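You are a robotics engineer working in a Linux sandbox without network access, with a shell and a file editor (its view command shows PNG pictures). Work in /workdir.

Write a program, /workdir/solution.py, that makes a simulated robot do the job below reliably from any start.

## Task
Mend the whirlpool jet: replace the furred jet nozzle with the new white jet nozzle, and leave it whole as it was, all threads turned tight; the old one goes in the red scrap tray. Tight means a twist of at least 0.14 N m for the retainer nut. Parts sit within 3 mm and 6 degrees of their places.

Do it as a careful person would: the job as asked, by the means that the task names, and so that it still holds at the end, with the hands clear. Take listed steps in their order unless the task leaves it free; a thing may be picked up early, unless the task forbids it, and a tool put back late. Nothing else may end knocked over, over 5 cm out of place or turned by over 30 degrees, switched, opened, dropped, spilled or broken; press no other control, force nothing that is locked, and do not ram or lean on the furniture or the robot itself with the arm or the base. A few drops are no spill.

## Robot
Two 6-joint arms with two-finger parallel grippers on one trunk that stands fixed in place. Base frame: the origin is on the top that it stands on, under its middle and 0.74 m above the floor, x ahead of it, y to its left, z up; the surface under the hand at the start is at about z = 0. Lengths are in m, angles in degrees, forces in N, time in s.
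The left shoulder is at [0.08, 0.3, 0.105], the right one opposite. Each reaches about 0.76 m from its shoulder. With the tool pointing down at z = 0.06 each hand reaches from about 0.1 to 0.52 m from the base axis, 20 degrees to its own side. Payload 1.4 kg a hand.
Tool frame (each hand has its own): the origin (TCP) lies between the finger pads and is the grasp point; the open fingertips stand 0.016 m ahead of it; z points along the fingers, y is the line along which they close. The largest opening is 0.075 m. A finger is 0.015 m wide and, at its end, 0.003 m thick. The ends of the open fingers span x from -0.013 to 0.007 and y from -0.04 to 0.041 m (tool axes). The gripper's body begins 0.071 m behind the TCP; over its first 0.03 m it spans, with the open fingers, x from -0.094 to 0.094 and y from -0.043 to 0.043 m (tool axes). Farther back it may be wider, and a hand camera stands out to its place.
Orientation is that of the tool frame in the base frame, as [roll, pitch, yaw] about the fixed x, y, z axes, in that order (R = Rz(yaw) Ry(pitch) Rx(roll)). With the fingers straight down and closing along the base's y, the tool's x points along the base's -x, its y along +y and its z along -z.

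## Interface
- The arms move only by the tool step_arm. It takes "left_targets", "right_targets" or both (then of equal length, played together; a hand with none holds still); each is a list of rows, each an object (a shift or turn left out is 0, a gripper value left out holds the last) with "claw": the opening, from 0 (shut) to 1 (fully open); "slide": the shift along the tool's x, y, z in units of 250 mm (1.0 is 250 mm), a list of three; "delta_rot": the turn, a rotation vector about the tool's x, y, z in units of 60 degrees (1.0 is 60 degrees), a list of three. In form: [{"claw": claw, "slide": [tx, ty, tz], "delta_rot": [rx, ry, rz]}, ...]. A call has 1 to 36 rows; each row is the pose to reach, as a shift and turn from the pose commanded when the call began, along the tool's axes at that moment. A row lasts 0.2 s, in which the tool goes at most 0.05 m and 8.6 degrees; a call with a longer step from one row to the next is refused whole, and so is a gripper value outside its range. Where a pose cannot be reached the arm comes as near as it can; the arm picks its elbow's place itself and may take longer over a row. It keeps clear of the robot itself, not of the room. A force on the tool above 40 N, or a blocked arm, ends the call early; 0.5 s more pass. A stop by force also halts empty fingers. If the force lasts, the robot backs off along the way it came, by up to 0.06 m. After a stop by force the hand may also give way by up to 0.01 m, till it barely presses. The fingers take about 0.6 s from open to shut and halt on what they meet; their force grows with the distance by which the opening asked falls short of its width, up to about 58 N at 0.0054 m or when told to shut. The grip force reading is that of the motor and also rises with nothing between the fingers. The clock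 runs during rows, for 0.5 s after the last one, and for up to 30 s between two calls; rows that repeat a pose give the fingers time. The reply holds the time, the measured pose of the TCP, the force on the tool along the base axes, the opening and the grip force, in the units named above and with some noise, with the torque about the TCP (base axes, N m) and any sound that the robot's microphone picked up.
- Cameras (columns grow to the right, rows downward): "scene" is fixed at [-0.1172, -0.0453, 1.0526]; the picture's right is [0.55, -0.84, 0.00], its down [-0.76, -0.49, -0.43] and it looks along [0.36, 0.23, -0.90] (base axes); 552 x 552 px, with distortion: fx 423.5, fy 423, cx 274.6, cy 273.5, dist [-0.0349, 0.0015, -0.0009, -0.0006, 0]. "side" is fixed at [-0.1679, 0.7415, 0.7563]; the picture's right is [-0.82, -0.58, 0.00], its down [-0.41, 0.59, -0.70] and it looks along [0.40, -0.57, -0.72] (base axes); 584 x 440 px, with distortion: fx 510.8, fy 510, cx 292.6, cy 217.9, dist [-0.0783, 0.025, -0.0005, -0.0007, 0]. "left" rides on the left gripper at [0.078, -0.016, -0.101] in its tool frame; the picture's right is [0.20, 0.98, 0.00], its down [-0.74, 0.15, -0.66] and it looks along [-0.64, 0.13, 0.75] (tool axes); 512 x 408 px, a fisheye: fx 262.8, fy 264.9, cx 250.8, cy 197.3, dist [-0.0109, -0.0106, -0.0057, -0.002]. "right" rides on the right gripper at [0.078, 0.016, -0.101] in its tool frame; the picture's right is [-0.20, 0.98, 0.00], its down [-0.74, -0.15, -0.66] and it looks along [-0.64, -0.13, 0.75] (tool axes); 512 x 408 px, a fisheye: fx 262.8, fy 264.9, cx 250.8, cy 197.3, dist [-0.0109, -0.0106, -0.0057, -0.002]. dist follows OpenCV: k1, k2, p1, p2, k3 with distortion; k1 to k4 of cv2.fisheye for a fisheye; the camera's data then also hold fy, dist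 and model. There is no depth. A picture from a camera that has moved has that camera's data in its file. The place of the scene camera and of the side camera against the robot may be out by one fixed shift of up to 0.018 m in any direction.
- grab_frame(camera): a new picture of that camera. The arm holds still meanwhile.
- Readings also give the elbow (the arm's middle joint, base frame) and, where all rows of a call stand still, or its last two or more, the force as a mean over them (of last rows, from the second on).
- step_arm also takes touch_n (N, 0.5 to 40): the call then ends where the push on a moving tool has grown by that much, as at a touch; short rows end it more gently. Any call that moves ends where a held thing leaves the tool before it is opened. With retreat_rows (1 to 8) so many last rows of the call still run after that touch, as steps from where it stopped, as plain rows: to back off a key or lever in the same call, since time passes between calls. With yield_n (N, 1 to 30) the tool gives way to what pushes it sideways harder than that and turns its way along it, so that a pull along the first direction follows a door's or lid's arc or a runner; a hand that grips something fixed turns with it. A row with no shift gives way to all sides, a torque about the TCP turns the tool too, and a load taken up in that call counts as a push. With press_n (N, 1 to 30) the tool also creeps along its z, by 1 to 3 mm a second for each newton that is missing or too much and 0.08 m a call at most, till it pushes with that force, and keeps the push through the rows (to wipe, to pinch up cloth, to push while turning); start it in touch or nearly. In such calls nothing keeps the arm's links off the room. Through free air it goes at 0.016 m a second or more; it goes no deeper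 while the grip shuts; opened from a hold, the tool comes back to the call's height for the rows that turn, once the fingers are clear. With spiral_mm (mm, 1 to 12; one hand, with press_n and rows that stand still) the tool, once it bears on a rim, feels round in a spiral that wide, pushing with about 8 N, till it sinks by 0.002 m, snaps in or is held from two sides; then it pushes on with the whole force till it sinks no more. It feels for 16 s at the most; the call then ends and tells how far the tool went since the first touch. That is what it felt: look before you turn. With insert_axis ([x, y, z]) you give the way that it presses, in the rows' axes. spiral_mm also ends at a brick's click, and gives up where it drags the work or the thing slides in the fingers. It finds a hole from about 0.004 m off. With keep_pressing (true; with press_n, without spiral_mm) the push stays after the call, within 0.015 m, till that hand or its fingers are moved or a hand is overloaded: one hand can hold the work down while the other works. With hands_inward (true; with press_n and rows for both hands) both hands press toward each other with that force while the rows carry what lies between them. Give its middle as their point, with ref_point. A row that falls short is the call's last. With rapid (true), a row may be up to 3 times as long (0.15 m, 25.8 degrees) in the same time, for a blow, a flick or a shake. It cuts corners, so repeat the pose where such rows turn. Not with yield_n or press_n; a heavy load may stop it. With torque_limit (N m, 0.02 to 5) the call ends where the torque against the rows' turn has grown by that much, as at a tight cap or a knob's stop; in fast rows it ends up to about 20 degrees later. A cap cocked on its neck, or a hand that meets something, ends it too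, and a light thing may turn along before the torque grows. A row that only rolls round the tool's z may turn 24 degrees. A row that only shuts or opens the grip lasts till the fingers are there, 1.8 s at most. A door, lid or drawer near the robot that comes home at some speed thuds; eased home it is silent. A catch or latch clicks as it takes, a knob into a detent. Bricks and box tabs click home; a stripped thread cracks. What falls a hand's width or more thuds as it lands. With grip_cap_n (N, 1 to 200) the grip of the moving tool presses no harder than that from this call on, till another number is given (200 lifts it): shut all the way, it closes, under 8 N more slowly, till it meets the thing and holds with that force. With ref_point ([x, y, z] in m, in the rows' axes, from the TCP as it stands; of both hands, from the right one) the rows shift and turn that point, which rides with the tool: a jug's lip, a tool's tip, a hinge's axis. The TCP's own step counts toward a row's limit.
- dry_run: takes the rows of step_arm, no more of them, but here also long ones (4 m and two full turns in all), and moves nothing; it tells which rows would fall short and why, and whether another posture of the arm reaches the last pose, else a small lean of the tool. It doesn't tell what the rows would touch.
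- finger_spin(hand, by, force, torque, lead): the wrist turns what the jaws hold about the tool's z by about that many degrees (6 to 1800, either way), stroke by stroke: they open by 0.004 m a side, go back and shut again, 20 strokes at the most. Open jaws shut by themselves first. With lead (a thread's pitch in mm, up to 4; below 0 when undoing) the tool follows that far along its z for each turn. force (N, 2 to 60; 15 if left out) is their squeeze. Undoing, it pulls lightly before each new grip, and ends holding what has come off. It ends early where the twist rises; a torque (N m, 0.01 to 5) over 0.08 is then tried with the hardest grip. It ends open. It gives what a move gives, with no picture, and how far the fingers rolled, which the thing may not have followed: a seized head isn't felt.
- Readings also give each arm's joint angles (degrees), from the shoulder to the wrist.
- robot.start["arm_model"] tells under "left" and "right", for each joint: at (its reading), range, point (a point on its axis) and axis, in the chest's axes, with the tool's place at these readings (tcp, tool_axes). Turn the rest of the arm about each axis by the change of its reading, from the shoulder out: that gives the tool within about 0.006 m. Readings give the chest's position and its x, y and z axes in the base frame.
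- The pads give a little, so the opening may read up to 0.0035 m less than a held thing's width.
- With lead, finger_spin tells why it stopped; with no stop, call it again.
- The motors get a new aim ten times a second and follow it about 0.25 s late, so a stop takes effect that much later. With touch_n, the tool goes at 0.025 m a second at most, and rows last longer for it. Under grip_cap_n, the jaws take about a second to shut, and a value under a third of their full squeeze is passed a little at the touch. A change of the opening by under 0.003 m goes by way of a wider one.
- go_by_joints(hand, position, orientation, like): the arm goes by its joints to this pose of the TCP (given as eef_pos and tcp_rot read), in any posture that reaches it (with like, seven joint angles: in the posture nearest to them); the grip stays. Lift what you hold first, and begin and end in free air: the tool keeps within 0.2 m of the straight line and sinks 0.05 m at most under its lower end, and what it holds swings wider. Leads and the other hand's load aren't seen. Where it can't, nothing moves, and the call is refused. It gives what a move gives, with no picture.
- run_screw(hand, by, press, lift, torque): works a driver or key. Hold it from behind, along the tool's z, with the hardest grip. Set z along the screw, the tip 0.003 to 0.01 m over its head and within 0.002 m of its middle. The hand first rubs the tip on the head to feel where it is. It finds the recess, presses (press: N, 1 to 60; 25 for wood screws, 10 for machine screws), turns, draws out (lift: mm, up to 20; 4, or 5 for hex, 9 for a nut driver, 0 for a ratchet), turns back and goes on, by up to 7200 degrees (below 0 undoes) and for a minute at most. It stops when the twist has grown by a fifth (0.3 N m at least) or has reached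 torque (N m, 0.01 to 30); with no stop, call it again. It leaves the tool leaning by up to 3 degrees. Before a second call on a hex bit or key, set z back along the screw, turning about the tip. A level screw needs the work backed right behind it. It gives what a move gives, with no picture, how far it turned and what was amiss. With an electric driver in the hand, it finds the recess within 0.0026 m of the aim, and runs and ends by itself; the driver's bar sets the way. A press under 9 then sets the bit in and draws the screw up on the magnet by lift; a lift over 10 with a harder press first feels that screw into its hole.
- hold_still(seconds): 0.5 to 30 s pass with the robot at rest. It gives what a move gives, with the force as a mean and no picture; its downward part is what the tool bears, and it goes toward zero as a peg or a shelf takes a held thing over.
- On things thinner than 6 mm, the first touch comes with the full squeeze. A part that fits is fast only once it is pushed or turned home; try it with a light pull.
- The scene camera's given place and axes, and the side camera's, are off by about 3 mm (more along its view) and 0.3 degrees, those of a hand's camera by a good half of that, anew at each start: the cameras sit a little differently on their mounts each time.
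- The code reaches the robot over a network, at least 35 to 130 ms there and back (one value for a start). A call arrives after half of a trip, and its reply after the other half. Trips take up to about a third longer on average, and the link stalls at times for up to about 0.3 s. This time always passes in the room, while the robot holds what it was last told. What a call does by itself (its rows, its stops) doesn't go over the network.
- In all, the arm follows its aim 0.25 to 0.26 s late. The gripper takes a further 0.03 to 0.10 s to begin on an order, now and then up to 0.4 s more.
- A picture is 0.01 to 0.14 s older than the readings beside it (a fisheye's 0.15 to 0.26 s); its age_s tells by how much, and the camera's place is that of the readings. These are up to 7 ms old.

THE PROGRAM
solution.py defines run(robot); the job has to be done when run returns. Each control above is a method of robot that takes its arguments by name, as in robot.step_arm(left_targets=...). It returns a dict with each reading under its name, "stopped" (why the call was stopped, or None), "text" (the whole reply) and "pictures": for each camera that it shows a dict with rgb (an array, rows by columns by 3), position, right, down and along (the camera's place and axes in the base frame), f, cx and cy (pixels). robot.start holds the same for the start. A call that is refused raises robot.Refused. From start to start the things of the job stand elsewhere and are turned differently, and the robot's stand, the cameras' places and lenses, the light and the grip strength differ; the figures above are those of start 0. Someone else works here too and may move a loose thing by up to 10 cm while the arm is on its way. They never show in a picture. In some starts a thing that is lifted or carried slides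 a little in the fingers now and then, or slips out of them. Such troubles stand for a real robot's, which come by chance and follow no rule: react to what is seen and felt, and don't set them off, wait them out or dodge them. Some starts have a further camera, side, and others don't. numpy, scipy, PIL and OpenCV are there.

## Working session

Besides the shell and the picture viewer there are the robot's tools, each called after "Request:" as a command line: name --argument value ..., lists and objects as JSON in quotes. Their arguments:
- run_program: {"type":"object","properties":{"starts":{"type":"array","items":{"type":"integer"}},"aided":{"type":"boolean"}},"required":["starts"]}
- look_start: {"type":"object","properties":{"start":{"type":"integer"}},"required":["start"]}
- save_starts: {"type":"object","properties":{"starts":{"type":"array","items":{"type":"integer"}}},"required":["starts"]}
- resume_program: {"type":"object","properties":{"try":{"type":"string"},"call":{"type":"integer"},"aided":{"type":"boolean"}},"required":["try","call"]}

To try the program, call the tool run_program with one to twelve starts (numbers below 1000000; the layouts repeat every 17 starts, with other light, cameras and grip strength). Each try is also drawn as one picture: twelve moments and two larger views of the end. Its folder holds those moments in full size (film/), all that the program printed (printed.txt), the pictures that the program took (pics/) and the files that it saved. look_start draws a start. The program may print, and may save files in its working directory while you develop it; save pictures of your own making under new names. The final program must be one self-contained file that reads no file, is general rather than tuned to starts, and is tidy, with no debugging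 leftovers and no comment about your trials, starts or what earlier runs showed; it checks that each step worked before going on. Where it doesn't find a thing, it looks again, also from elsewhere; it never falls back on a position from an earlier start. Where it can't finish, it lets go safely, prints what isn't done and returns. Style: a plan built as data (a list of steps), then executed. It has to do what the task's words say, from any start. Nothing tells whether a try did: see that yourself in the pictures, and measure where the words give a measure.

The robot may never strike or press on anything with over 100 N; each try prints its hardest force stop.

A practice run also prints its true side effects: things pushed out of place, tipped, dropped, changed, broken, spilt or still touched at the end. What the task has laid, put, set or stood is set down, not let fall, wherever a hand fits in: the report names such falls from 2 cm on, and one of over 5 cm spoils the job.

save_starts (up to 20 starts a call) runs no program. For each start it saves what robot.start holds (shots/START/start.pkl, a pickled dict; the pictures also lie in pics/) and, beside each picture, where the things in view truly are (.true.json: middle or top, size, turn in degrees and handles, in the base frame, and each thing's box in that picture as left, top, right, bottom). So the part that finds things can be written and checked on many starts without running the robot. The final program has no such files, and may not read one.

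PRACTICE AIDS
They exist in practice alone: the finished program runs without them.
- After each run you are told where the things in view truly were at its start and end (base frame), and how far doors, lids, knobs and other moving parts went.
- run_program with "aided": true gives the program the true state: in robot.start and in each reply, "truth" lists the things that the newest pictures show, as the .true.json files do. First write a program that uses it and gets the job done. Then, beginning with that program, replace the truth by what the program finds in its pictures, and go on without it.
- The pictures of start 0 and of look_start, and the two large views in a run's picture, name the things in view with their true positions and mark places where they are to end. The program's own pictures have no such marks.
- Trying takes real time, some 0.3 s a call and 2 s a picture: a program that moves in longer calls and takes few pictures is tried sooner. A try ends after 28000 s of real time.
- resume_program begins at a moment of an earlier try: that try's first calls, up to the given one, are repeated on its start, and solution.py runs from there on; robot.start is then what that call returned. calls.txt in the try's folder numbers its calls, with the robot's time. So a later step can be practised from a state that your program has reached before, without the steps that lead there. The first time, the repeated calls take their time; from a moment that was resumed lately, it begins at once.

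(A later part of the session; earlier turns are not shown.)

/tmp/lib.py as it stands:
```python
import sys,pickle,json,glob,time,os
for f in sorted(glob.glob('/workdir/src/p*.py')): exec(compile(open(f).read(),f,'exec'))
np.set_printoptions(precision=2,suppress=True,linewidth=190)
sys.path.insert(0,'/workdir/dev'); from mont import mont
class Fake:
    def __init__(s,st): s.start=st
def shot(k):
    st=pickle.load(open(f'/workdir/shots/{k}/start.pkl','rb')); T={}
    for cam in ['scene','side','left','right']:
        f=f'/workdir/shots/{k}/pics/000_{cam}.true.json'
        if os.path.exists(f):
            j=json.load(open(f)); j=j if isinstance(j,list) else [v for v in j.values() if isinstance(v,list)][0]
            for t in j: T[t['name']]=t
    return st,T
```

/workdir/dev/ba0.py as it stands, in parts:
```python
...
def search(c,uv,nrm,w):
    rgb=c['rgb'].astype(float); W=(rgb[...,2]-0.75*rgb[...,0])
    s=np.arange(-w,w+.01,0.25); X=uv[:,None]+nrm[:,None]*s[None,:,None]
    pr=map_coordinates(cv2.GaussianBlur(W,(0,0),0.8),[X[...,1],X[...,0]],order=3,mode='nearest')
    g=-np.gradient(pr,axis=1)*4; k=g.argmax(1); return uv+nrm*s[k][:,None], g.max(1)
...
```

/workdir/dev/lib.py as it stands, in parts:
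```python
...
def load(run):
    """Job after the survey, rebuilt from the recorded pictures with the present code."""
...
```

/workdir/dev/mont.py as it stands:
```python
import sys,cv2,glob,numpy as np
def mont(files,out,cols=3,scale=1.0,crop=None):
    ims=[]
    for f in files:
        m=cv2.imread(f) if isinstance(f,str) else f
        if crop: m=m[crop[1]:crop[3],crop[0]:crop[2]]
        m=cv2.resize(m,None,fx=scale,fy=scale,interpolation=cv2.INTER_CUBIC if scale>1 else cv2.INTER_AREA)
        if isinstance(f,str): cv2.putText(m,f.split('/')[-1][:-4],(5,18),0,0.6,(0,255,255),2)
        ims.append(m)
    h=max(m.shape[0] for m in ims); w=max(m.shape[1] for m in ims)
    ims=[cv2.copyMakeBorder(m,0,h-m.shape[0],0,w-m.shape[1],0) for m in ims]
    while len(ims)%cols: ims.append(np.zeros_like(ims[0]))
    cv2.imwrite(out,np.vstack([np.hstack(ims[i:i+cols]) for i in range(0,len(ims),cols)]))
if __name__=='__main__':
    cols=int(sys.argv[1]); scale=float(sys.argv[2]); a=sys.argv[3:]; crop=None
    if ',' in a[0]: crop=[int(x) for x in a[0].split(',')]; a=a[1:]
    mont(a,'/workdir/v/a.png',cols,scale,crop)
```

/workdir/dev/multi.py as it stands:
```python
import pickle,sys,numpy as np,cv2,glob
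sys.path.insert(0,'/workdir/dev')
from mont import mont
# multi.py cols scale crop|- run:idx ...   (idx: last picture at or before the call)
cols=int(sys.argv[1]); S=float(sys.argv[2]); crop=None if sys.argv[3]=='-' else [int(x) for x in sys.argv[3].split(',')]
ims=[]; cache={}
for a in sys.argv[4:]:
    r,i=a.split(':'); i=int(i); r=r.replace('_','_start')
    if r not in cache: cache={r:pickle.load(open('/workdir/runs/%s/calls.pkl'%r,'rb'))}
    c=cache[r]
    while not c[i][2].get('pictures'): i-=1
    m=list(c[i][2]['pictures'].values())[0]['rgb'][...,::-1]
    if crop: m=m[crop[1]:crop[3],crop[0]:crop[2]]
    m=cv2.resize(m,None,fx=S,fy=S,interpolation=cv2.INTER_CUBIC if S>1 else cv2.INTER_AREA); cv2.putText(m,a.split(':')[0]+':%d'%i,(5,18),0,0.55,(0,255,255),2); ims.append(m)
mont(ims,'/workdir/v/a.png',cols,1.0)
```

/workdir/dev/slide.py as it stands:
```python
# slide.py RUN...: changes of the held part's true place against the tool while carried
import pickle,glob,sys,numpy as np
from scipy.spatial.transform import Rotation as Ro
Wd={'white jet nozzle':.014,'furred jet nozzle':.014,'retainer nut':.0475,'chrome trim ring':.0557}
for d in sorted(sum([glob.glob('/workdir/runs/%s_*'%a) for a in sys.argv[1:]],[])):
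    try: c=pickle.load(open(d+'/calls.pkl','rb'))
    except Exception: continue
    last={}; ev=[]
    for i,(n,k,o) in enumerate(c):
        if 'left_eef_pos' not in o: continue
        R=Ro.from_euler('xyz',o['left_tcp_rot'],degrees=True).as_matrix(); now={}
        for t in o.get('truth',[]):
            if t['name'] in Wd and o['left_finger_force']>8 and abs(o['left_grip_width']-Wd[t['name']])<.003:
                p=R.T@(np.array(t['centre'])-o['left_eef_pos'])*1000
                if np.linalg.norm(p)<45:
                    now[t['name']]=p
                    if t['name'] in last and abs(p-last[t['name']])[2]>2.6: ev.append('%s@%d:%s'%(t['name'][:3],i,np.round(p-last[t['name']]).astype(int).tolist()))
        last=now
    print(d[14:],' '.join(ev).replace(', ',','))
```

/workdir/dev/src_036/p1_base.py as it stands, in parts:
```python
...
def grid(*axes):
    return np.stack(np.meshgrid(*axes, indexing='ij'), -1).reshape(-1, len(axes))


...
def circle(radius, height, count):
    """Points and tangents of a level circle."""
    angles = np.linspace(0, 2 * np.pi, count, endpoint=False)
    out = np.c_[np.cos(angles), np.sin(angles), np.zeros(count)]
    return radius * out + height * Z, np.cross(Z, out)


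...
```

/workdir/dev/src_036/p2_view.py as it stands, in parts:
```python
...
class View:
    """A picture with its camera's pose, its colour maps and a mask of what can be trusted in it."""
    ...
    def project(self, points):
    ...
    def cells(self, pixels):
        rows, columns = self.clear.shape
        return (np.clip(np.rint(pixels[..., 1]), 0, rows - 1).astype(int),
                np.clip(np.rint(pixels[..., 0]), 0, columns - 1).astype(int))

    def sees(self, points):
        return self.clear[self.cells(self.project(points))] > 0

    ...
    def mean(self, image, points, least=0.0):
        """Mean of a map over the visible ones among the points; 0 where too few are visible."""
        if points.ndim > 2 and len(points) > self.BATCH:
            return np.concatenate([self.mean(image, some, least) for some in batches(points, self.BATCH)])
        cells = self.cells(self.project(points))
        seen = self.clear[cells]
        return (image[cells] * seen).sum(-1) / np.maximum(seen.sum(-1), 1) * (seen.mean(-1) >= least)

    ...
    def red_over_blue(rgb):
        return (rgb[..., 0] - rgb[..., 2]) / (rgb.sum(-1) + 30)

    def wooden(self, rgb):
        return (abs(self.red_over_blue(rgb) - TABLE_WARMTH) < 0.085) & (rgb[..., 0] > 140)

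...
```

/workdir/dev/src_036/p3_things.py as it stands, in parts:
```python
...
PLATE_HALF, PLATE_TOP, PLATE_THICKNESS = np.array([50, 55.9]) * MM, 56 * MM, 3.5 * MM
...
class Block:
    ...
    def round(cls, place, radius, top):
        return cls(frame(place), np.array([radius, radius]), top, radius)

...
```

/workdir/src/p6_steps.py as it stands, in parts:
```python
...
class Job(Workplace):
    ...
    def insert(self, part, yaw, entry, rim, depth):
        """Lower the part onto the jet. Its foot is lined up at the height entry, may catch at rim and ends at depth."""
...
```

```bash
cd /workdir && timeout 550 python3 dev/slide.py 018 019 024 025 026 027 028 029 036 | awk 'NF>1'; df -h /workdir | tail -1
```

```text
018_start14 ret@68:[0,8,-3] ret@77:[0,8,-3] ret@85:[-2,9,-3] ret@93:[-2,8,-3] ret@101:[-2,9,-3] ret@109:[-2,8,-3] ret@115:[7,2,3] whi@174:[-4,-2,-3] ret@216:[-5,-1,-3] chr@638:[3,-3,3]
018_start3 ret@256:[3,2,-3] ret@271:[3,1,-3] ret@278:[3,2,-3] ret@287:[3,2,-3] chr@322:[-2,-1,6]
018_start6 ret@75:[2,4,3] ret@84:[3,4,3] ret@93:[3,4,3] ret@102:[3,4,3] ret@110:[3,4,3] ret@123:[-5,-1,-3] ret@230:[7,-2,3] ret@254:[-4,-5,-3] ret@278:[-3,-4,-3] ret@285:[-4,-4,-3] ret@292:[-3,-4,-3]
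019_start19 ret@121:[-5,7,-3] ret@129:[-5,6,-3] ret@137:[-5,6,-3] ret@145:[-5,7,-3] ret@153:[-6,6,-3] ret@162:[-4,6,-3]
019_start25 ret@90:[-2,4,3] ret@99:[-1,3,4] ret@109:[-2,3,4] ret@118:[-1,3,4] ret@127:[-1,3,4] ret@136:[-1,3,4] ret@137:[-7,-5,-3] ret@142:[7,-6,3] ret@262:[0,-1,-5] ret@269:[8,3,3] ret@270:[0,-2,-5] ret@277:[0,-2,-5] ret@284:[0,-2,-5] ret@291:[-1,-1,-4]
019_start26 ret@293:[-4,4,-3] ret@401:[-2,-4,3] ret@410:[-4,5,-3] chr@522:[3,3,-3]
019_start29 ret@63:[-20,39,-5] ret@64:[-20,-12,5] ret@72:[-21,37,-5] ret@73:[-19,-12,6] ret@82:[-19,40,-6] ret@83:[-20,-13,6] ret@91:[-22,38,-5] ret@92:[-19,-13,6] ret@99:[-22,39,-6] ret@100:[-19,-13,5] ret@108:[-22,38,-5] ret@109:[-19,-13,5] fur@147:[-10,-24,3] fur@158:[5,1,6] fur@163:[-9,-3,-9] whi@203:[1,0,3] ret@244:[-31,-30,6] ret@262:[29,9,-5] ret@263:[11,-35,5] ret@269:[30,9,-5] ret@270:[10,-35,4] ret@276:[29,10,-5] ret@277:[10,-35,5] ret@283:[30,10,-5] ret@284:[10,-35,5] ret@290:[30,10,-5] ret@291:[10,-35,5] ret@297:[30,10,-5]
019_start31 ret@65:[-1,8,-3] ret@75:[-1,8,-3] ret@84:[-1,8,-3] ret@93:[-2,7,-3] ret@102:[0,8,-3] ret@111:[0,7,-3] ret@117:[7,3,3] whi@175:[-4,-1,-3] ret@216:[-7,-3,-3]
019_start33 chr@293:[-1,0,12] chr@328:[-2,0,6]
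019_start35 ret@107:[0,-1,4] ret@205:[2,1,-4]
019_start38 ret@109:[5,0,3] ret@222:[-3,0,-3]
024_start18 ret@109:[-1,-2,3] ret@202:[1,3,-3]
024_start36 ret@174:[-4,6,-3] ret@183:[-5,6,-3] ret@192:[-4,6,-3] ret@201:[-5,6,-3] ret@210:[-5,6,-3] ret@219:[-5,6,-3]
024_start44 ret@65:[-11,19,-3] ret@66:[-11,-7,3] ret@75:[-11,20,-3] ret@76:[-11,-7,3] ret@85:[-11,20,-4] ret@86:[-11,-7,4] ret@93:[-12,20,-4] ret@94:[-11,-7,3] ret@101:[-12,20,-3] ret@102:[-11,-7,3] ret@111:[-12,20,-3] ret@112:[-11,-7,3] ret@117:[9,0,-3] ret@227:[-12,4,3] ret@257:[19,4,-3] ret@258:[6,-18,3] ret@274:[4,-18,3] ret@299:[17,5,-3]
024_start45 whi@179:[2,-2,-3]
024_start53 ret@193:[-5,7,-3] ret@201:[-5,6,-3] ret@210:[-5,7,-3] ret@220:[-5,7,-3] ret@228:[-5,6,-3] ret@236:[-5,6,-3]
025_start43 chr@70:[-2,-4,3]
026_start36 ret@221:[-4,6,-3] ret@232:[-5,6,-3] ret@243:[-5,5,-3] ret@254:[-6,5,-3] ret@267:[-4,6,-3] ret@280:[-4,6,-3]
026_start70 ret@196:[-4,6,-3] ret@207:[-5,6,-3] ret@218:[-5,6,-3] ret@229:[-5,6,-3] ret@242:[-4,6,-3] ret@253:[-5,5,-3]
027_start37 chr@66:[-1,1,5] ret@393:[3,3,-3] ret@402:[3,3,-3] chr@461:[0,-1,9] chr@466:[2,2,-4]
027_start40 ret@117:[1,4,3] ret@130:[3,4,3] ret@143:[3,4,3] ret@156:[3,4,3] ret@167:[3,4,3] ret@361:[-4,-5,-3] ret@370:[-4,-5,-3] ret@379:[-4,-4,-3] ret@388:[-4,-4,-3] ret@397:[-4,-4,-3]
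027_start42 ret@113:[-2,4,4] ret@114:[-7,-5,-3] ret@124:[-2,3,4] ret@135:[-3,3,4] ret@146:[-2,4,4] ret@159:[-2,4,4] ret@170:[-2,3,4] ret@179:[8,-4,3]
027_start46 ret@94:[-21,37,-5] ret@95:[-18,-12,5] ret@107:[-22,36,-5] ret@108:[-18,-12,5] ret@122:[-20,38,-6] ret@123:[-18,-12,5] ret@135:[-22,35,-6] ret@136:[-18,-12,5] ret@150:[-21,37,-6] ret@151:[-18,-12,5] ret@163:[-21,35,-6] ret@164:[-18,-12,5] ret@181:[17,24,-5] ret@443:[31,10,-4] ret@444:[10,-35,5] ret@454:[30,9,-4] ret@455:[10,-34,5] ret@465:[29,9,-4] ret@466:[11,-34,5] ret@476:[30,10,-5] ret@477:[10,-35,5] ret@487:[29,9,-4] ret@488:[10,-35,5] ret@498:[30,10,-4]
027_start87 ret@220:[-4,7,-3] ret@231:[-5,6,-3] ret@242:[-5,6,-3] ret@253:[-5,6,-3] ret@275:[-5,6,-3]
028_start42 ret@105:[-2,3,4] ret@116:[-2,3,4] ret@127:[-2,3,4] ret@138:[-2,3,4] ret@151:[-3,3,4] ret@162:[-2,3,4] fur@208:[9,8,-3] ret@365:[0,-2,-5] ret@374:[0,-2,-5] ret@383:[0,-2,-5] ret@394:[0,-2,-5] ret@403:[0,-1,-5]
028_start48 ret@97:[-1,9,-3] ret@112:[-1,8,-3] ret@127:[-1,8,-3] ret@140:[-1,8,-3] ret@153:[-1,8,-3] ret@168:[-1,8,-3] ret@177:[7,3,4] whi@270:[-5,-3,-4] ret@349:[-7,-2,-4] ret@482:[9,3,4]
028_start49 whi@258:[0,-1,3] ret@425:[1,3,-3]
028_start52 ret@163:[-2,-1,3] whi@248:[0,0,-3] ret@303:[1,2,-3]
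029_start48 chr@68:[4,-6,3] ret@97:[-2,8,-3] ret@110:[-2,7,-3] ret@123:[0,8,-3] ret@138:[-1,8,-3] ret@151:[-2,8,-3] ret@164:[0,8,-3] ret@173:[7,2,3] whi@260:[-4,-2,-3] ret@319:[-7,-1,-3]
029_start50 ret@310:[3,1,3]
029_start55 ret@168:[5,0,3] ret@314:[-5,2,-3]
029_start57 ret@110:[3,5,3] ret@121:[3,5,3] ret@132:[3,5,3] ret@143:[3,5,3] ret@154:[3,5,3] ret@165:[3,5,3] ret@493:[-3,-5,-3] ret@539:[-4,-5,-3]
029_start59 ret@103:[-4,2,5] ret@118:[-3,3,4] ret@131:[-2,2,4] ret@144:[-2,3,3] ret@145:[-6,-5,-3] ret@157:[-2,3,4] ret@172:[-2,3,3] ret@173:[-6,-5,-3] ret@347:[-7,7,-4] ret@395:[8,2,3] ret@396:[0,-1,-5] ret@407:[0,-2,-5] ret@418:[0,-2,-5] ret@429:[0,-2,-5] ret@440:[0,-2,-4]
036_start60 whi@271:[6,6,-3] ret@382:[-4,4,-3] ret@404:[-4,4,-3]
036_start61 ret@101:[-10,21,-4] ret@102:[-13,-7,3] ret@114:[-11,20,-3] ret@115:[-13,-7,3] ret@125:[-12,21,-4] ret@126:[-12,-8,4] ret@136:[-12,20,-3] ret@137:[-13,-7,3] ret@149:[-11,21,-3] ret@150:[-12,-8,3] ret@164:[-11,21,-4] ret@165:[-12,-8,3] ret@173:[9,0,-4] ret@342:[-12,4,4] ret@365:[4,-17,3] ret@374:[4,-19,3] ret@383:[5,-18,3] ret@394:[5,-18,3] ret@402:[18,3,-3] ret@403:[4,-18,3]
036_start62 ret@338:[0,1,15] ret@825:[4,2,-3] ret@834:[5,3,-3] ret@843:[4,3,-3] ret@852:[5,3,-3]
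036_start63 ret@102:[-21,38,-6] ret@103:[-18,-12,5] ret@113:[-22,38,-5] ret@114:[-18,-13,5] ret@124:[-24,37,-5] ret@125:[-17,-13,5] ret@135:[-23,37,-5] ret@136:[-18,-13,5] ret@146:[-23,37,-5] ret@147:[-18,-12,5] ret@157:[-23,37,-5] ret@158:[-18,-13,4] fur@209:[-14,-25,4] fur@217:[6,-4,-3] ret@380:[-11,-16,5] ret@424:[31,9,-5] ret@425:[11,-34,4] ret@433:[30,10,-5] ret@434:[10,-35,4] ret@444:[31,9,-5] ret@445:[10,-35,4] ret@455:[30,9,-5] ret@456:[9,-36,5] ret@464:[30,10,-5] ret@465:[10,-35,5] ret@475:[2,2,-3] ret@487:[20,11,-5]
036_start65 ret@103:[0,8,-3] ret@114:[-2,8,-3] ret@129:[-1,8,-3] ret@140:[-2,8,-3] ret@155:[0,7,-3] ret@166:[-2,8,-3] ret@175:[7,1,4] whi@291:[-4,0,-3] ret@352:[-6,-1,-4]
036_start66 ret@384:[1,2,-3]
/dev/vda        252G  7.9G   74G  10% /
```

```bash
cd /workdir && mkdir -p data2 && cat > dev/mkdata2.py <<'EOF'
# keeps the first calls of each distinct start (newest run) in data2
import pickle,glob,os
seen={}
for d in sorted(glob.glob('/workdir/runs/*_start*')):
    r=int(d[14:17])
    if r in (18,19,24,25,26,27,28,29) or r>=36:
        if os.path.exists(d+'/calls.pkl'): seen[int(d.split('start')[1])]=d
for s,d in seen.items():
    f='/workdir/data2/%s.pkl'%d[14:]
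    if not os.path.exists(f):
        c=pickle.load(open(d+'/calls.pkl','rb')); pickle.dump(c[:130],open(f,'wb'))
print(len(seen))
EOF
python3 dev/mkdata2.py; cat > /tmp/c.py <<'EOF'
import sys; sys.path.insert(0,'/workdir/dev')
from lib import *
rows=[]
for f in sorted(glob.glob('/workdir/data2/*.pkl'),key=lambda s:int(s.split('start')[1][:-4])):
    c=pickle.load(open(f,'rb'))
    jet=[t for n,k,o in c for t in o.get('truth',[]) if t['name']=='furred jet nozzle']
    if not jet: continue
    jet=np.array(jet[0]['centre'])*[1,1,0]+PLATE_TOP*Z
    pts=jet+np.vstack([circle(r,0,40)[0] for r in (0.038,0.043)])
    out=f.split('/')[-1][:-4].ljust(12)
    for cam in ('scene','left'):
        W=[];P=[]
        for n,k,o in c[:85]:
            p=(o.get('pictures') or {}).get(cam)
            if p is None: continue
            v=View(p); s=cv2.GaussianBlur(v.rgb,(0,0),0.8); w=v.wooden(s)
            W.append(np.median(s[w],0))
            q=s[v.cells(v.project(pts))][v.sees(pts)]
            q=q[(v.red_over_blue(q)<0.14)&(q.mean(1)>150)]
            if len(q)>30: P.append(np.median(q,0))
        W=np.median(W,0); P=np.median(P,0) if P else np.full(3,np.nan)
        out+=' %s W%s %.3f P%s %.3f P/W%s'%(cam[0],W.round().astype(int),View.red_over_blue(W),np.nan_to_num(P).round().astype(int),View.red_over_blue(P),(P/W).round(2))
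    print(out)
EOF
python3 /tmp/c.py 2>&1 | grep -v Warn
```

```text
53
018_start3   s W[197 157 110] 0.176 P[195 194 185] 0.015 P/W[0.99 1.24 1.68] l W[208 160 111] 0.190 P[204 196 184] 0.032 P/W[0.98 1.22 1.66]
018_start5   s W[220 176 119] 0.186 P[212 199 180] 0.051 P/W[0.96 1.13 1.52] l W[210 160 113] 0.189 P[0 0 0] nan P/W[nan nan nan]
018_start6   s W[231 183 126] 0.185 P[232 222 207] 0.036 P/W[1.   1.22 1.65] l W[194 156 106] 0.180 P[198 195 181] 0.028 P/W[1.02 1.24 1.71]
018_start7   s W[220 173 119] 0.188 P[199 191 176] 0.039 P/W[0.9  1.11 1.48] l W[204 163 113] 0.178 P[194 190 180] 0.024 P/W[0.95 1.17 1.59]
018_start13  s W[215 170 113] 0.193 P[206 202 184] 0.035 P/W[0.96 1.19 1.63] l W[190 141  90] 0.221 P[0 0 0] nan P/W[nan nan nan]
018_start14  s W[201 160 110] 0.182 P[199 191 178] 0.034 P/W[0.99 1.19 1.62] l W[207 161 109] 0.193 P[205 193 179] 0.043 P/W[0.99 1.2  1.64]
018_start15  s W[212 170 117] 0.180 P[200 194 180] 0.033 P/W[0.94 1.14 1.54] l W[184 147 102] 0.177 P[184 181 170] 0.025 P/W[1.   1.23 1.68]
018_start16  s W[207 163 110] 0.190 P[208 196 181] 0.045 P/W[1.   1.2  1.64] l W[232 184 128] 0.182 P[222 211 195] 0.042 P/W[0.96 1.15 1.53]
024_start18  s W[218 167 113] 0.200 P[233 223 202] 0.045 P/W[1.07 1.34 1.8 ] l W[199 153 105] 0.193 P[210 197 178] 0.053 P/W[1.06 1.29 1.7 ]
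019_start19  s W[204 172 123] 0.154 P[207 209 197] 0.016 P/W[1.01 1.21 1.6 ] l W[200 165 118] 0.161 P[205 207 200] 0.008 P/W[1.03 1.26 1.7 ]
024_start21  s W[176 134  87] 0.209 P[173 163 146] 0.051 P/W[0.98 1.22 1.67] l W[189 140  92] 0.215 P[203 191 176] 0.045 P/W[1.07 1.37 1.91]
019_start22  s W[233 197 145] 0.145 P[230 224 208] 0.032 P/W[0.99 1.13 1.43] l W[245 202 148] 0.154 P[238 228 219] 0.027 P/W[0.97 1.13 1.48]
019_start25  s W[203 162 120] 0.161 P[196 194 193] 0.006 P/W[0.97 1.2  1.61] l W[185 148 106] 0.167 P[193 194 186] 0.012 P/W[1.05 1.31 1.75]
019_start26  s W[209 166 116] 0.178 P[196 186 173] 0.040 P/W[0.94 1.12 1.49] l W[217 168 116] 0.191 P[200 186 169] 0.053 P/W[0.92 1.11 1.46]
019_start29  s W[206 164 110] 0.189 P[204 194 173] 0.052 P/W[0.99 1.18 1.58] l W[205 161 108] 0.192 P[209 199 182] 0.043 P/W[1.02 1.23 1.68]
019_start30  s W[207 157 105] 0.204 P[215 197 174] 0.066 P/W[1.04 1.26 1.66] l W[200 154 100] 0.206 P[196 191 169] 0.046 P/W[0.98 1.24 1.68]
019_start31  s W[211 167 113] 0.188 P[199 190 174] 0.042 P/W[0.94 1.13 1.54] l W[208 162 108] 0.195 P[205 195 176] 0.047 P/W[0.99 1.2  1.63]
019_start33  s W[216 175 120] 0.176 P[202 198 183] 0.031 P/W[0.93 1.13 1.52] l W[223 168 115] 0.202 P[214 200 183] 0.050 P/W[0.96 1.18 1.59]
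024_start34  s W[174 138  99] 0.169 P[195 182 166] 0.051 P/W[1.12 1.32 1.67] l W[207 166 112] 0.185 P[227 220 206] 0.030 P/W[1.09 1.33 1.84]
019_start35  s W[201 160 118] 0.162 P[193 190 187] 0.010 P/W[0.96 1.19 1.58] l W[193 150 107] 0.179 P[201 199 190] 0.017 P/W[1.04 1.32 1.78]
026_start36  s W[216 173 126] 0.165 P[207 199 189] 0.029 P/W[0.96 1.15 1.5 ] l W[203 165 122] 0.157 P[201 197 193] 0.013 P/W[0.99 1.19 1.59]
027_start37  s W[229 186 129] 0.173 P[221 211 196] 0.037 P/W[0.96 1.13 1.52] l W[236 184 129] 0.185 P[228 211 192] 0.056 P/W[0.97 1.15 1.48]
019_start38  s W[192 154 110] 0.169 P[189 185 178] 0.019 P/W[0.98 1.2  1.62] l W[202 157 111] 0.182 P[193 181 172] 0.036 P/W[0.96 1.15 1.55]
028_start39  s W[218 176 124] 0.171 P[222 214 204] 0.027 P/W[1.02 1.22 1.64] l W[186 147 101] 0.182 P[192 188 173] 0.033 P/W[1.03 1.28 1.71]
027_start40  s W[194 152 102] 0.193 P[193 178 160] 0.059 P/W[1.   1.17 1.57] l W[223 186 128] 0.168 P[218 218 205] 0.020 P/W[0.98 1.17 1.6 ]
027_start41  s W[220 171 116] 0.194 P[216 205 187] 0.045 P/W[0.98 1.19 1.62] l W[216 171 117] 0.185 P[192 184 171] 0.037 P/W[0.89 1.08 1.46]
028_start42  s W[241 199 142] 0.162 P[237 229 214] 0.033 P/W[0.99 1.15 1.51] l W[253 208 140] 0.179 P[254 253 231] 0.031 P/W[1.01 1.21 1.65]
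027_start43  s W[200 172 129] 0.133 P[201 205 199] 0.003 P/W[1.   1.19 1.54] l W[221 188 141] 0.139 P[211 210 202] 0.014 P/W[0.95 1.12 1.43]
024_start44  s W[198 160 115] 0.166 P[186 182 175] 0.019 P/W[0.94 1.13 1.52] l W[204 150 104] 0.204 P[210 191 177] 0.054 P/W[1.03 1.28 1.7 ]
024_start45  s W[222 175 119] 0.189 P[226 215 197] 0.044 P/W[1.02 1.22 1.65] l W[224 172 116] 0.198 P[210 196 175] 0.058 P/W[0.94 1.14 1.5 ]
027_start46  s W[188 142  95] 0.204 P[182 173 158] 0.045 P/W[0.97 1.22 1.65] l W[196 146 100] 0.202 P[201 192 179] 0.037 P/W[1.03 1.32 1.79]
028_start47  s W[207 154 106] 0.203 P[217 194 177] 0.066 P/W[1.05 1.26 1.66] l W[195 144  98] 0.208 P[200 185 169] 0.054 P/W[1.03 1.28 1.72]
029_start48  s W[193 145 111] 0.170 P[205 195 184] 0.035 P/W[1.06 1.35 1.65] l W[220 172 122] 0.180 P[221 208 198] 0.036 P/W[1.   1.21 1.62]
028_start49  s W[238 180 129] 0.190 P[254 254 254] 0.001 P/W[1.07 1.41 1.97] l W[214 178 131] 0.150 P[193 194 183] 0.016 P/W[0.9  1.09 1.4 ]
029_start50  s W[210 172 122] 0.165 P[212 205 192] 0.031 P/W[1.01 1.19 1.58] l W[239 206 149] 0.145 P[233 242 236] -0.004 P/W[0.97 1.17 1.59]
028_start51  s W[220 179 127] 0.167 P[216 212 203] 0.019 P/W[0.98 1.18 1.6 ] l W[188 147 101] 0.187 P[189 181 170] 0.033 P/W[1.01 1.23 1.69]
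028_start52  s W[184 138  88] 0.218 P[182 169 147] 0.067 P/W[0.99 1.23 1.66] l W[183 136  87] 0.220 P[180 170 149] 0.057 P/W[0.98 1.25 1.71]
024_start53  s W[219 171 116] 0.193 P[218 205 188] 0.047 P/W[0.99 1.2  1.62] l W[216 168 110] 0.202 P[219 209 189] 0.046 P/W[1.02 1.25 1.72]
029_start55  s W[200 159 104] 0.194 P[196 192 175] 0.036 P/W[0.98 1.21 1.68] l W[204 156 106] 0.198 P[206 197 183] 0.037 P/W[1.01 1.26 1.73]
029_start56  s W[198 156 106] 0.188 P[193 187 174] 0.033 P/W[0.98 1.2  1.64] l W[180 135  89] 0.210 P[182 174 159] 0.043 P/W[1.01 1.29 1.79]
029_start57  s W[165 135  93] 0.169 P[164 161 150] 0.026 P/W[0.99 1.19 1.61] l W[223 176 120] 0.189 P[223 215 201] 0.033 P/W[1.   1.22 1.68]
029_start58  s W[240 185 125] 0.197 P[221 205 186] 0.055 P/W[0.92 1.11 1.48] l W[191 149 101] 0.191 P[199 188 174] 0.043 P/W[1.04 1.26 1.72]
029_start59  s W[193 152 107] 0.180 P[202 196 185] 0.028 P/W[1.05 1.29 1.73] l W[193 163 114] 0.158 P[191 200 194] -0.005 P/W[0.99 1.23 1.7 ]
036_start60  s W[208 171 124] 0.159 P[203 198 188] 0.025 P/W[0.98 1.16 1.52] l W[206 171 125] 0.151 P[198 199 192] 0.009 P/W[0.96 1.16 1.54]
036_start61  s W[199 155 102] 0.199 P[183 175 156] 0.050 P/W[0.92 1.13 1.53] l W[200 157 105] 0.192 P[193 189 169] 0.041 P/W[0.96 1.21 1.6 ]
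036_start62  s W[194 153 106] 0.182 P[186 176 163] 0.042 P/W[0.96 1.15 1.54] l W[211 163 110] 0.197 P[194 183 166] 0.048 P/W[0.92 1.12 1.52]
036_start63  s W[184 142 103] 0.175 P[187 182 176] 0.020 P/W[1.02 1.28 1.71] l W[184 138  98] 0.191 P[185 176 169] 0.029 P/W[1.   1.28 1.72]
036_start64  s W[222 172 126] 0.176 P[246 216 192] 0.079 P/W[1.11 1.26 1.52] l W[198 164 122] 0.149 P[198 192 183] 0.024 P/W[1.   1.17 1.5 ]
036_start65  s W[216 174 118] 0.182 P[206 201 183] 0.037 P/W[0.96 1.15 1.56] l W[188 150 101] 0.187 P[198 192 178] 0.034 P/W[1.05 1.28 1.77]
036_start66  s W[212 162 106] 0.207 P[206 191 171] 0.058 P/W[0.97 1.18 1.61] l W[208 165 112] 0.188 P[207 203 191] 0.024 P/W[0.99 1.23 1.72]
036_start67  s W[226 169 118] 0.200 P[207 190 176] 0.050 P/W[0.91 1.12 1.5 ] l W[193 147 102] 0.193 P[182 171 158] 0.045 P/W[0.94 1.16 1.55]
026_start70  s W[232 195 139] 0.156 P[234 228 212] 0.031 P/W[1.01 1.17 1.53] l W[238 188 130] 0.184 P[241 223 204] 0.053 P/W[1.01 1.19 1.57]
027_start87  s W[197 162 121] 0.150 P[203 204 203] -0.000 P/W[1.03 1.26 1.68] l W[210 165 117] 0.177 P[217 210 201] 0.024 P/W[1.03 1.27 1.71]
```

```bash
cd /workdir && python3 dev/multi.py 3 0.9 - 036_64:33 036_64:55 036_64:70 036_64:47 036_64:62 036_64:69
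```

```text
(no output)
```

View /workdir/v/a.png

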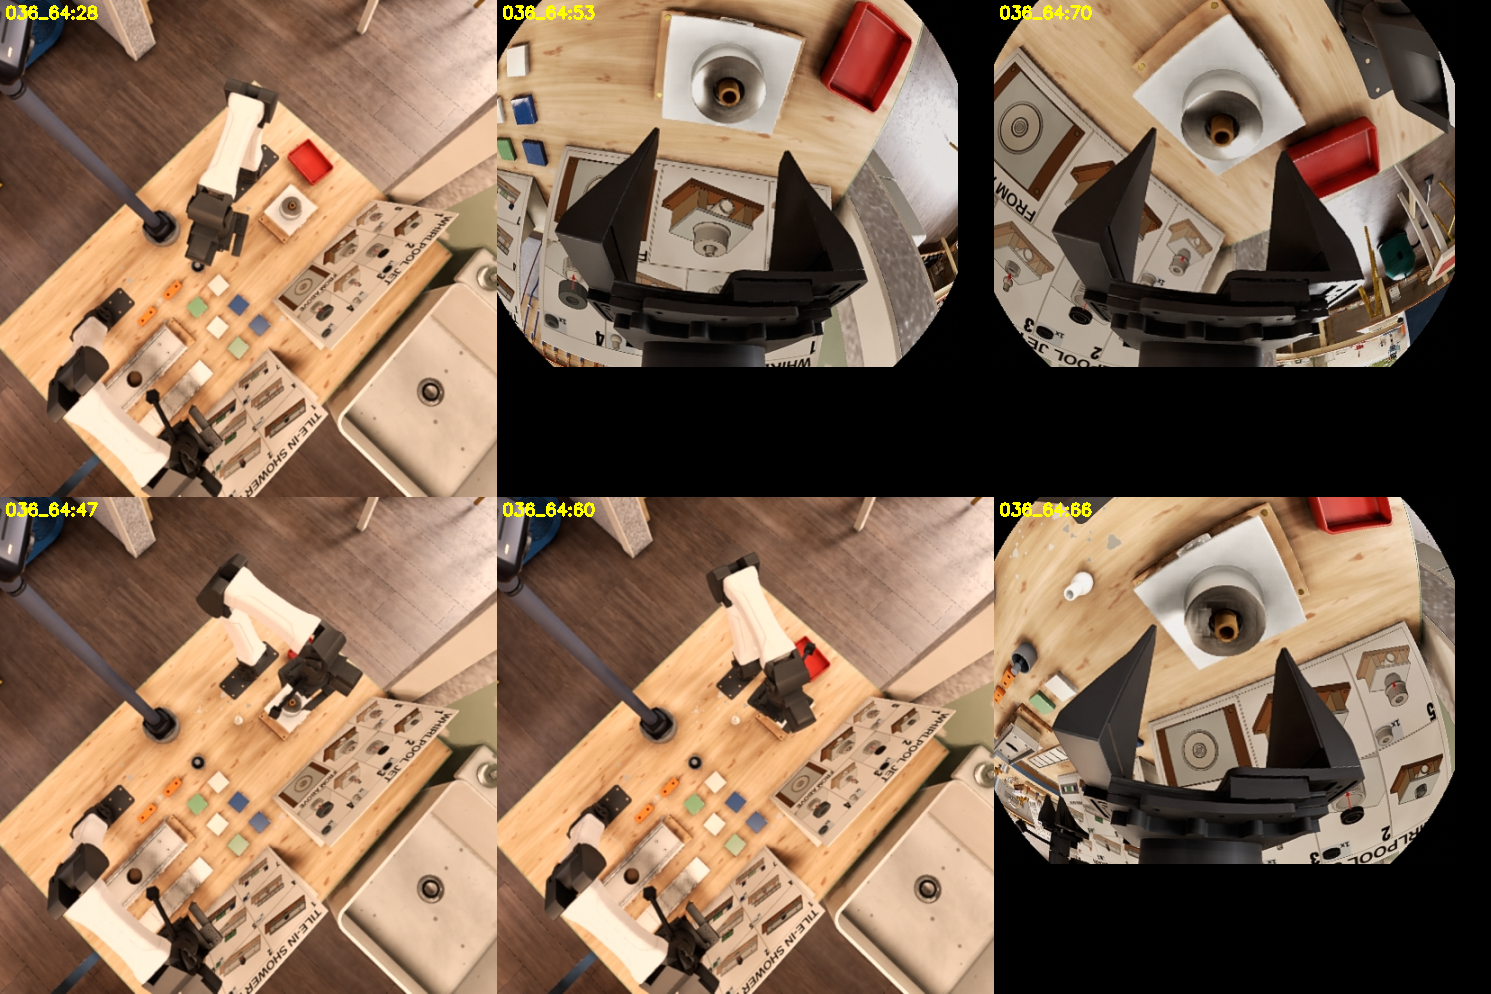

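```bash
cd /workdir && cat > /tmp/c.py <<'EOF'
import sys; sys.path.insert(0,'/workdir/dev')
from lib import *
def est(v,s):
    w=v.red_over_blue(s); cand=(w>0.09)&(w<0.31)&(s[...,0]>140)
    m=np.percentile(w[cand],75)
    for _ in range(3):
        wood=(abs(w-m)<0.045)&(s[...,0]>140); m=np.median(w[wood])
    return m,np.median(s[wood].mean(-1))
ref=grid(np.arange(-0.03,0.1,0.004),np.r_[np.arange(0.08,0.17,0.004),-np.arange(0.08,0.17,0.004)],[0.])
for f in sorted(glob.glob('/workdir/data2/*.pkl'),key=lambda s:int(s.split('start')[1][:-4])):
    c=pickle.load(open(f,'rb'))
    out=f.split('/')[-1][:-4].ljust(12)
    for cam in ('scene','left'):
        R=[]
        for n,k,o in c:
            p=(o.get('pictures') or {}).get(cam)
            if p is None: continue
            v=View(p); s=cv2.GaussianBlur(v.rgb,(0,0),0.8); w=v.wooden(s)
            q=s[v.cells(v.project(ref))]
            R.append([np.median(v.red_over_blue(s)[w]),np.median(s[w].mean(-1)),*est(v,s),np.median(v.red_over_blue(q)),np.median(q.mean(-1))])
        R=np.array(R)
        if cam=='scene': out+=' old %.3f %3.0f new %.3f %3.0f ref %.3f %3.0f'%tuple(np.median(R,0))
        else: out+=' | old %.3f-%.3f new %.3f-%.3f  b %.2f-%.2f'%(R[:,0].min(),R[:,0].max(),R[:,2].min(),R[:,2].max(),(R[:,3]/R[:,1]).min(),(R[:,3]/R[:,1]).max())
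    print(out)
EOF
python3 /tmp/c.py 2>&1 | grep -v Warn
```

```text
018_start3   old 0.175 155 new 0.174 155 ref 0.167 161 | old 0.187-0.202 new 0.187-0.204  b 0.99-1.02
018_start5   old 0.176 171 new 0.175 174 ref 0.183 173 | old 0.179-0.179 new 0.210-0.210  b 1.08-1.08
018_start6   old 0.182 180 new 0.181 182 ref 0.178 185 | old 0.171-0.195 new 0.168-0.195  b 0.99-1.02
018_start7   old 0.185 170 new 0.186 171 ref 0.176 181 | old 0.168-0.190 new 0.167-0.195  b 0.99-1.02
018_start13  old 0.193 166 new 0.193 167 ref 0.186 177 | old 0.222-0.222 new 0.224-0.224  b 1.00-1.00
018_start14  old 0.181 157 new 0.178 159 ref 0.171 164 | old 0.188-0.208 new 0.187-0.216  b 0.97-1.02
018_start15  old 0.177 166 new 0.177 168 ref 0.169 172 | old 0.170-0.194 new 0.171-0.199  b 0.98-1.01
018_start16  old 0.188 160 new 0.187 162 ref 0.201 153 | old 0.166-0.186 new 0.164-0.192  b 1.00-1.02
024_start18  old 0.199 165 new 0.206 171 ref 0.202 176 | old 0.188-0.212 new 0.207-0.225  b 0.99-1.05
019_start19  old 0.153 166 new 0.149 168 ref 0.147 169 | old 0.152-0.180 new 0.144-0.185  b 0.98-1.03
024_start21  old 0.208 132 new 0.209 133 ref 0.203 136 | old 0.209-0.223 new 0.209-0.225  b 1.00-1.01
019_start22  old 0.142 192 new 0.136 194 ref 0.120 190 | old 0.143-0.174 new 0.124-0.229  b 0.74-1.06
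019_start25  old 0.159 161 new 0.158 162 ref 0.161 160 | old 0.160-0.170 new 0.159-0.169  b 1.00-1.01
019_start26  old 0.172 163 new 0.171 167 ref 0.170 168 | old 0.179-0.212 new 0.176-0.225  b 0.95-1.02
019_start29  old 0.186 160 new 0.186 163 ref 0.187 164 | old 0.183-0.204 new 0.183-0.219  b 0.95-1.03
019_start30  old 0.211 156 new 0.223 159 ref 0.224 159 | old 0.202-0.225 new 0.205-0.230  b 0.98-1.02
019_start31  old 0.185 164 new 0.184 166 ref 0.171 175 | old 0.186-0.211 new 0.188-0.226  b 0.96-1.03
019_start33  old 0.176 170 new 0.174 173 ref 0.198 153 | old 0.194-0.215 new 0.193-0.222  b 1.00-1.03
024_start34  old 0.173 137 new 0.202 141 ref 0.208 140 | old 0.167-0.195 new 0.169-0.212  b 0.93-1.05
019_start35  old 0.161 160 new 0.159 161 ref 0.155 163 | old 0.174-0.191 new 0.176-0.197  b 0.97-1.00
026_start36  old 0.164 172 new 0.160 175 ref 0.164 174 | old 0.154-0.169 new 0.152-0.168  b 1.01-1.02
027_start37  old 0.169 182 new 0.164 186 ref 0.165 191 | old 0.172-0.198 new 0.173-0.230  b 0.92-1.07
019_start38  old 0.167 152 new 0.165 153 ref 0.157 158 | old 0.171-0.203 new 0.167-0.208  b 0.98-1.02
028_start39  old 0.169 173 new 0.167 174 ref 0.089 159 | old 0.175-0.192 new 0.174-0.189  b 1.00-1.01
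027_start40  old 0.193 149 new 0.192 151 ref 0.198 148 | old 0.152-0.173 new 0.143-0.206  b 0.85-1.03
027_start41  old 0.187 169 new 0.186 172 ref 0.181 177 | old 0.171-0.191 new 0.168-0.195  b 1.01-1.03
028_start42  old 0.154 194 new 0.149 197 ref 0.151 202 | old 0.147-0.199 new 0.122-0.234  b 0.91-1.12
027_start43  old 0.131 167 new 0.110 182 ref 0.104 189 | old 0.131-0.164 new 0.118-0.169  b 0.98-1.06
024_start44  old 0.165 158 new 0.164 159 ref 0.157 157 | old 0.198-0.231 new 0.199-0.242  b 0.96-1.03
024_start45  old 0.177 172 new 0.178 178 ref 0.177 183 | old 0.187-0.205 new 0.188-0.279  b 0.67-1.03
027_start46  old 0.204 142 new 0.204 142 ref 0.201 145 | old 0.194-0.209 new 0.194-0.210  b 1.00-1.01
028_start47  old 0.209 157 new 0.222 159 ref 0.223 159 | old 0.206-0.216 new 0.210-0.221  b 1.00-1.03
029_start48  old 0.155 147 new 0.158 161 ref 0.140 165 | old 0.166-0.182 new 0.161-0.185  b 0.99-1.04
028_start49  old 0.133 181 new 0.099 185 ref 0.082 234 | old 0.140-0.156 new 0.131-0.156  b 1.00-1.04
029_start50  old 0.155 168 new 0.149 172 ref 0.166 168 | old 0.133-0.157 new 0.109-0.155  b 1.01-1.08
028_start51  old 0.165 175 new 0.162 177 ref 0.160 181 | old 0.184-0.205 new 0.183-0.206  b 1.00-1.02
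028_start52  old 0.224 136 new 0.228 136 ref 0.204 135 | old 0.214-0.227 new 0.217-0.231  b 0.99-1.00
024_start53  old 0.186 168 new 0.187 173 ref 0.193 172 | old 0.185-0.198 new 0.193-0.211  b 1.00-1.04
029_start55  old 0.193 154 new 0.192 155 ref 0.186 160 | old 0.186-0.201 new 0.185-0.203  b 1.00-1.02
029_start56  old 0.188 153 new 0.188 154 ref 0.193 151 | old 0.202-0.217 new 0.202-0.218  b 0.99-1.01
029_start57  old 0.169 131 new 0.168 132 ref 0.169 131 | old 0.177-0.196 new 0.175-0.234  b 0.80-1.02
029_start58  old 0.191 183 new 0.192 186 ref 0.184 194 | old 0.187-0.206 new 0.186-0.212  b 1.00-1.02
029_start59  old 0.177 150 new 0.186 150 ref 0.181 155 | old 0.145-0.165 new 0.133-0.163  b 1.00-1.03
036_start60  old 0.153 167 new 0.148 171 ref 0.146 176 | old 0.138-0.160 new 0.127-0.164  b 0.99-1.05
036_start61  old 0.200 152 new 0.201 154 ref 0.194 157 | old 0.179-0.199 new 0.179-0.201  b 1.00-1.01
036_start62  old 0.180 151 new 0.179 153 ref 0.180 153 | old 0.180-0.207 new 0.178-0.218  b 0.92-1.02
036_start63  old 0.176 143 new 0.177 143 ref 0.168 148 | old 0.182-0.200 new 0.182-0.202  b 0.98-1.01
036_start64  old 0.161 174 new 0.191 182 ref 0.200 183 | old 0.141-0.155 new 0.132-0.150  b 1.02-1.04
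036_start65  old 0.176 169 new 0.176 173 ref 0.166 180 | old 0.176-0.200 new 0.174-0.200  b 1.00-1.02
036_start66  old 0.204 160 new 0.205 162 ref 0.201 163 | old 0.166-0.200 new 0.165-0.203  b 0.98-1.01
036_start67  old 0.195 171 new 0.197 174 ref 0.211 162 | old 0.190-0.201 new 0.192-0.203  b 0.98-1.01
026_start70  old 0.151 188 new 0.145 191 ref 0.152 193 | old 0.169-0.182 new 0.171-0.192  b 1.01-1.04
027_start87  old 0.149 160 new 0.146 162 ref 0.146 161 | old 0.173-0.185 new 0.170-0.184  b 1.01-1.02
```

```bash
cd /workdir && cat dev/trace.py; python3 - <<'EOF'
import glob,re,numpy as np
L=[]
for f in sorted(glob.glob('/workdir/runs/02[789]_*/log.txt')+glob.glob('/workdir/runs/036_*/log.txt')):
    step=''
    for l in open(f):
        if '=====' in l: step=l.split('=====')[1].strip()
        m=re.search(r'lag \[(.*?)\]',l)
        if m:
            g=np.array(m[1].split(),float)
            if abs(g[:5]).max()>4.2 and '036_start64' not in f: L.append((f[14:25],l.split(']')[0],step[:22],g.tolist()))
import collections
print(collections.Counter((a[2]) for a in L))
for a in [a for a in L if not re.match('unscrew|snap|screw|pull',a[2])][:40]: print(a)
EOF
```

```text
# ---- development tracing ----
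np.set_printoptions(precision=1,suppress=True,linewidth=220)
_SHORT={'white jet nozzle':'W','chrome trim ring':'R','furred jet nozzle':'F','retainer nut':'N','red scrap tray':'T','seat ring':'S'}
def _fmt(x):
    if isinstance(x,Part): return x.name
    if isinstance(x,View): return 'view'
    if isinstance(x,np.ndarray) and x.shape==(4,4): return '<%s z%s y%.0f>'%(x[:3,3]*1000,np.degrees(x[:2,2]),heading(x[:3,0]))
    if isinstance(x,np.ndarray): return str(x*1000) if x.size<=3 else '..'
    if isinstance(x,(float,np.floating)): return '%.3g'%x
    if isinstance(x,(tuple,list)): return '('+', '.join(_fmt(y) for y in x[:5])+')'
    return str(x)
def _wrap(owner,name,before=False,after=None,args=True):
    f=owner[name] if isinstance(owner,dict) else getattr(owner,name)
    def g(*a,**k):
        b=a if isinstance(owner,dict) else a[1:]
        if before: print('==',name,_fmt(b) if args else '')
        r=f(*a,**k)
        if after: after(name,a,k,r)
        return r
    if isinstance(owner,dict): owner[name]=g
    else: setattr(owner,name,g)
def _play(n,a,k,r):
    s=a[0]; o=s.reply; h=s.hand
    ex=[l for l in o['text'].split('\n') if not l.startswith(('t:','left_','right_','chest','left joints','right joints'))]
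    print('  mv t%.0f n%d'%(o['t'],len(a[1])),_fmt(s.pose),'lag',a[1][-1]-s.joints,'F',np.array(o.get(h+'_mean force',o[h+'_force'])),'Tz %.2f w %.1f'%(o[h+'_torque'][2],o[h+'_grip_width']*1000),ex or '')
def _truth(n,a,k,r):
    o=REC.calls[-1][2]
    print('  look',' '.join('%s%s/%.0f/%.0f'%(_SHORT[t['name']],np.round(np.array(t['centre'])*1000).astype(int),t['yaw'],t['tilt']) for t in o.get('truth',[]) if t['name'] in _SHORT))
_res=lambda n,a,k,r: print('  ',n,_fmt([x for x in a if isinstance(x,Part)]),'->',_fmt(r))
_wrap(Arm,'play',after=_play); _wrap(Arm,'look',after=_truth); _wrap(Arm,'find_fingers',after=_res)
for _n in ['fit_part','find_plate','in_tray']: _wrap(globals(),_n,after=_res)
_wrap(Workplace,'see_jet',after=lambda n,a,k,r:print('   jet',_fmt(a[0].jet),'held',_fmt(inverse(a[0].jet)@a[0].arm.pose@a[0].in_hand) if a[0].held else ''))
_wrap(Workplace,'see_held',after=lambda n,a,k,r:print('   in_hand',_fmt(a[0].in_hand)))
_wrap(Workplace,'see_tray',after=lambda n,a,k,r:print('   tray',r,_fmt(a[0].tray)))
_wrap(Arm,'keeps_off_itself',after=lambda n,a,k,r:r or print('   DRY',REC.calls[-1][2]['text'][:90]))
for _n in ['see_fitted','likely_places']: _wrap(Workplace,_n,after=_res)
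for _n in ['rub','lower','plan_grip','tighten','confirm','sits']: _wrap(Job,_n,after=_res)
def _step(t,f):
    def g(job,*p):
        global JOB
        JOB=job; print('=====',t); r=f(job,*p)
        if 'survey' in t: print('   offsets',job.arm.chain.home-job.arm.actual.home,'jet',_fmt(job.jet),'mount',_fmt(job.arm.mount),job.scene_shift*1000,'wall',job.walls[0].pose[1,3]-1)
        return r
    return g
PLAN=[(s[0],_step(s[0],s[1]),*s[2:]) for s in PLAN]
Counter({'screw the retainer nut': 46})
```

```bash
cd /workdir && for f in runs/02[789]_*/log.txt runs/036_*/log.txt; do s=${f#runs/}; s=${s%/log.txt}; n=${s#*start}; echo "$((n%17)) $s $(grep -m1 offsets $f | sed 's/.*jet <\[\([^]]*\)\].*wall/\1 wall/' | cut -c1-40)"; done | sort -n; grep -h -A12 "aside" runs/02[789]_*/log.txt | grep -c lower
```

```text
0 028_start51 231.1 288.5  56.  wall 0.536000000000001
1 028_start52 280.9 136.4  56.  wall 0.384000000000001
2 027_start87 231.1 287.1  56.  wall 0.536000000000001
3 027_start37 282.9 134.3  56.  wall 0.380000000000001
4 029_start55 281.3 137.8  56.  wall 0.384000000000001
5 027_start39 230.2 287.4  56.  wall 0.536000000000001
5 028_start39 230.4 287.1  56.  wall 0.536000000000001
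5 029_start56 231.2 286.9  56.  wall 0.540000000000001
6 027_start40 280.  336.3  56.  wall 0.584000000000001
6 029_start57 279.9 336.2  56.  wall 0.584000000000001
7 027_start41 281.2 137.3  56.  wall 0.384000000000001
7 029_start58 280.9 136.9  56.  wall 0.384000000000001
8 027_start42 230.9 283.2  56.  wall 0.528000000000001
8 028_start42 230.8 283.1  56.  wall 0.532000000000001
8 029_start59 231.8 283.4  56.  wall 0.500000000000001
9 027_start43 231.3 185.2  56.  wall 0.432000000000001
9 036_start60 230.9 185.6  56.  wall 0.432000000000001
10 036_start61 281.4 135.6  56.  wall 0.376000000000001
11 036_start62 279.8 335.6  56.  wall 0.580000000000001
12 027_start46 228.9 188.   56.  wall 0.436000000000001
12 036_start63 229.  188.8  56.  wall 0.436000000000001
13 028_start47 231.3 287.1  56.  wall 0.536000000000001
13 036_start64 231.7 286.9  56.  wall 0.788000000000001
14 028_start48 281.1 137.2  56.  wall 0.796000000000001
14 029_start48 281.  137.1  56.  wall 0.796000000000001
14 036_start65 281.6 137.   56.  wall 0.384000000000001
15 028_start49 282.5 133.9  56.  wall 0.372000000000001
15 036_start66 283.  133.2  56.  wall 0.380000000000001
16 028_start50 282.9 135.2  56.  wall 0.360000000000001
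16 029_start50 282.9 135.2  56.  wall 0.356000000000001
16 036_start67 282.7 135.6  56.  wall 0.380000000000001
45
```

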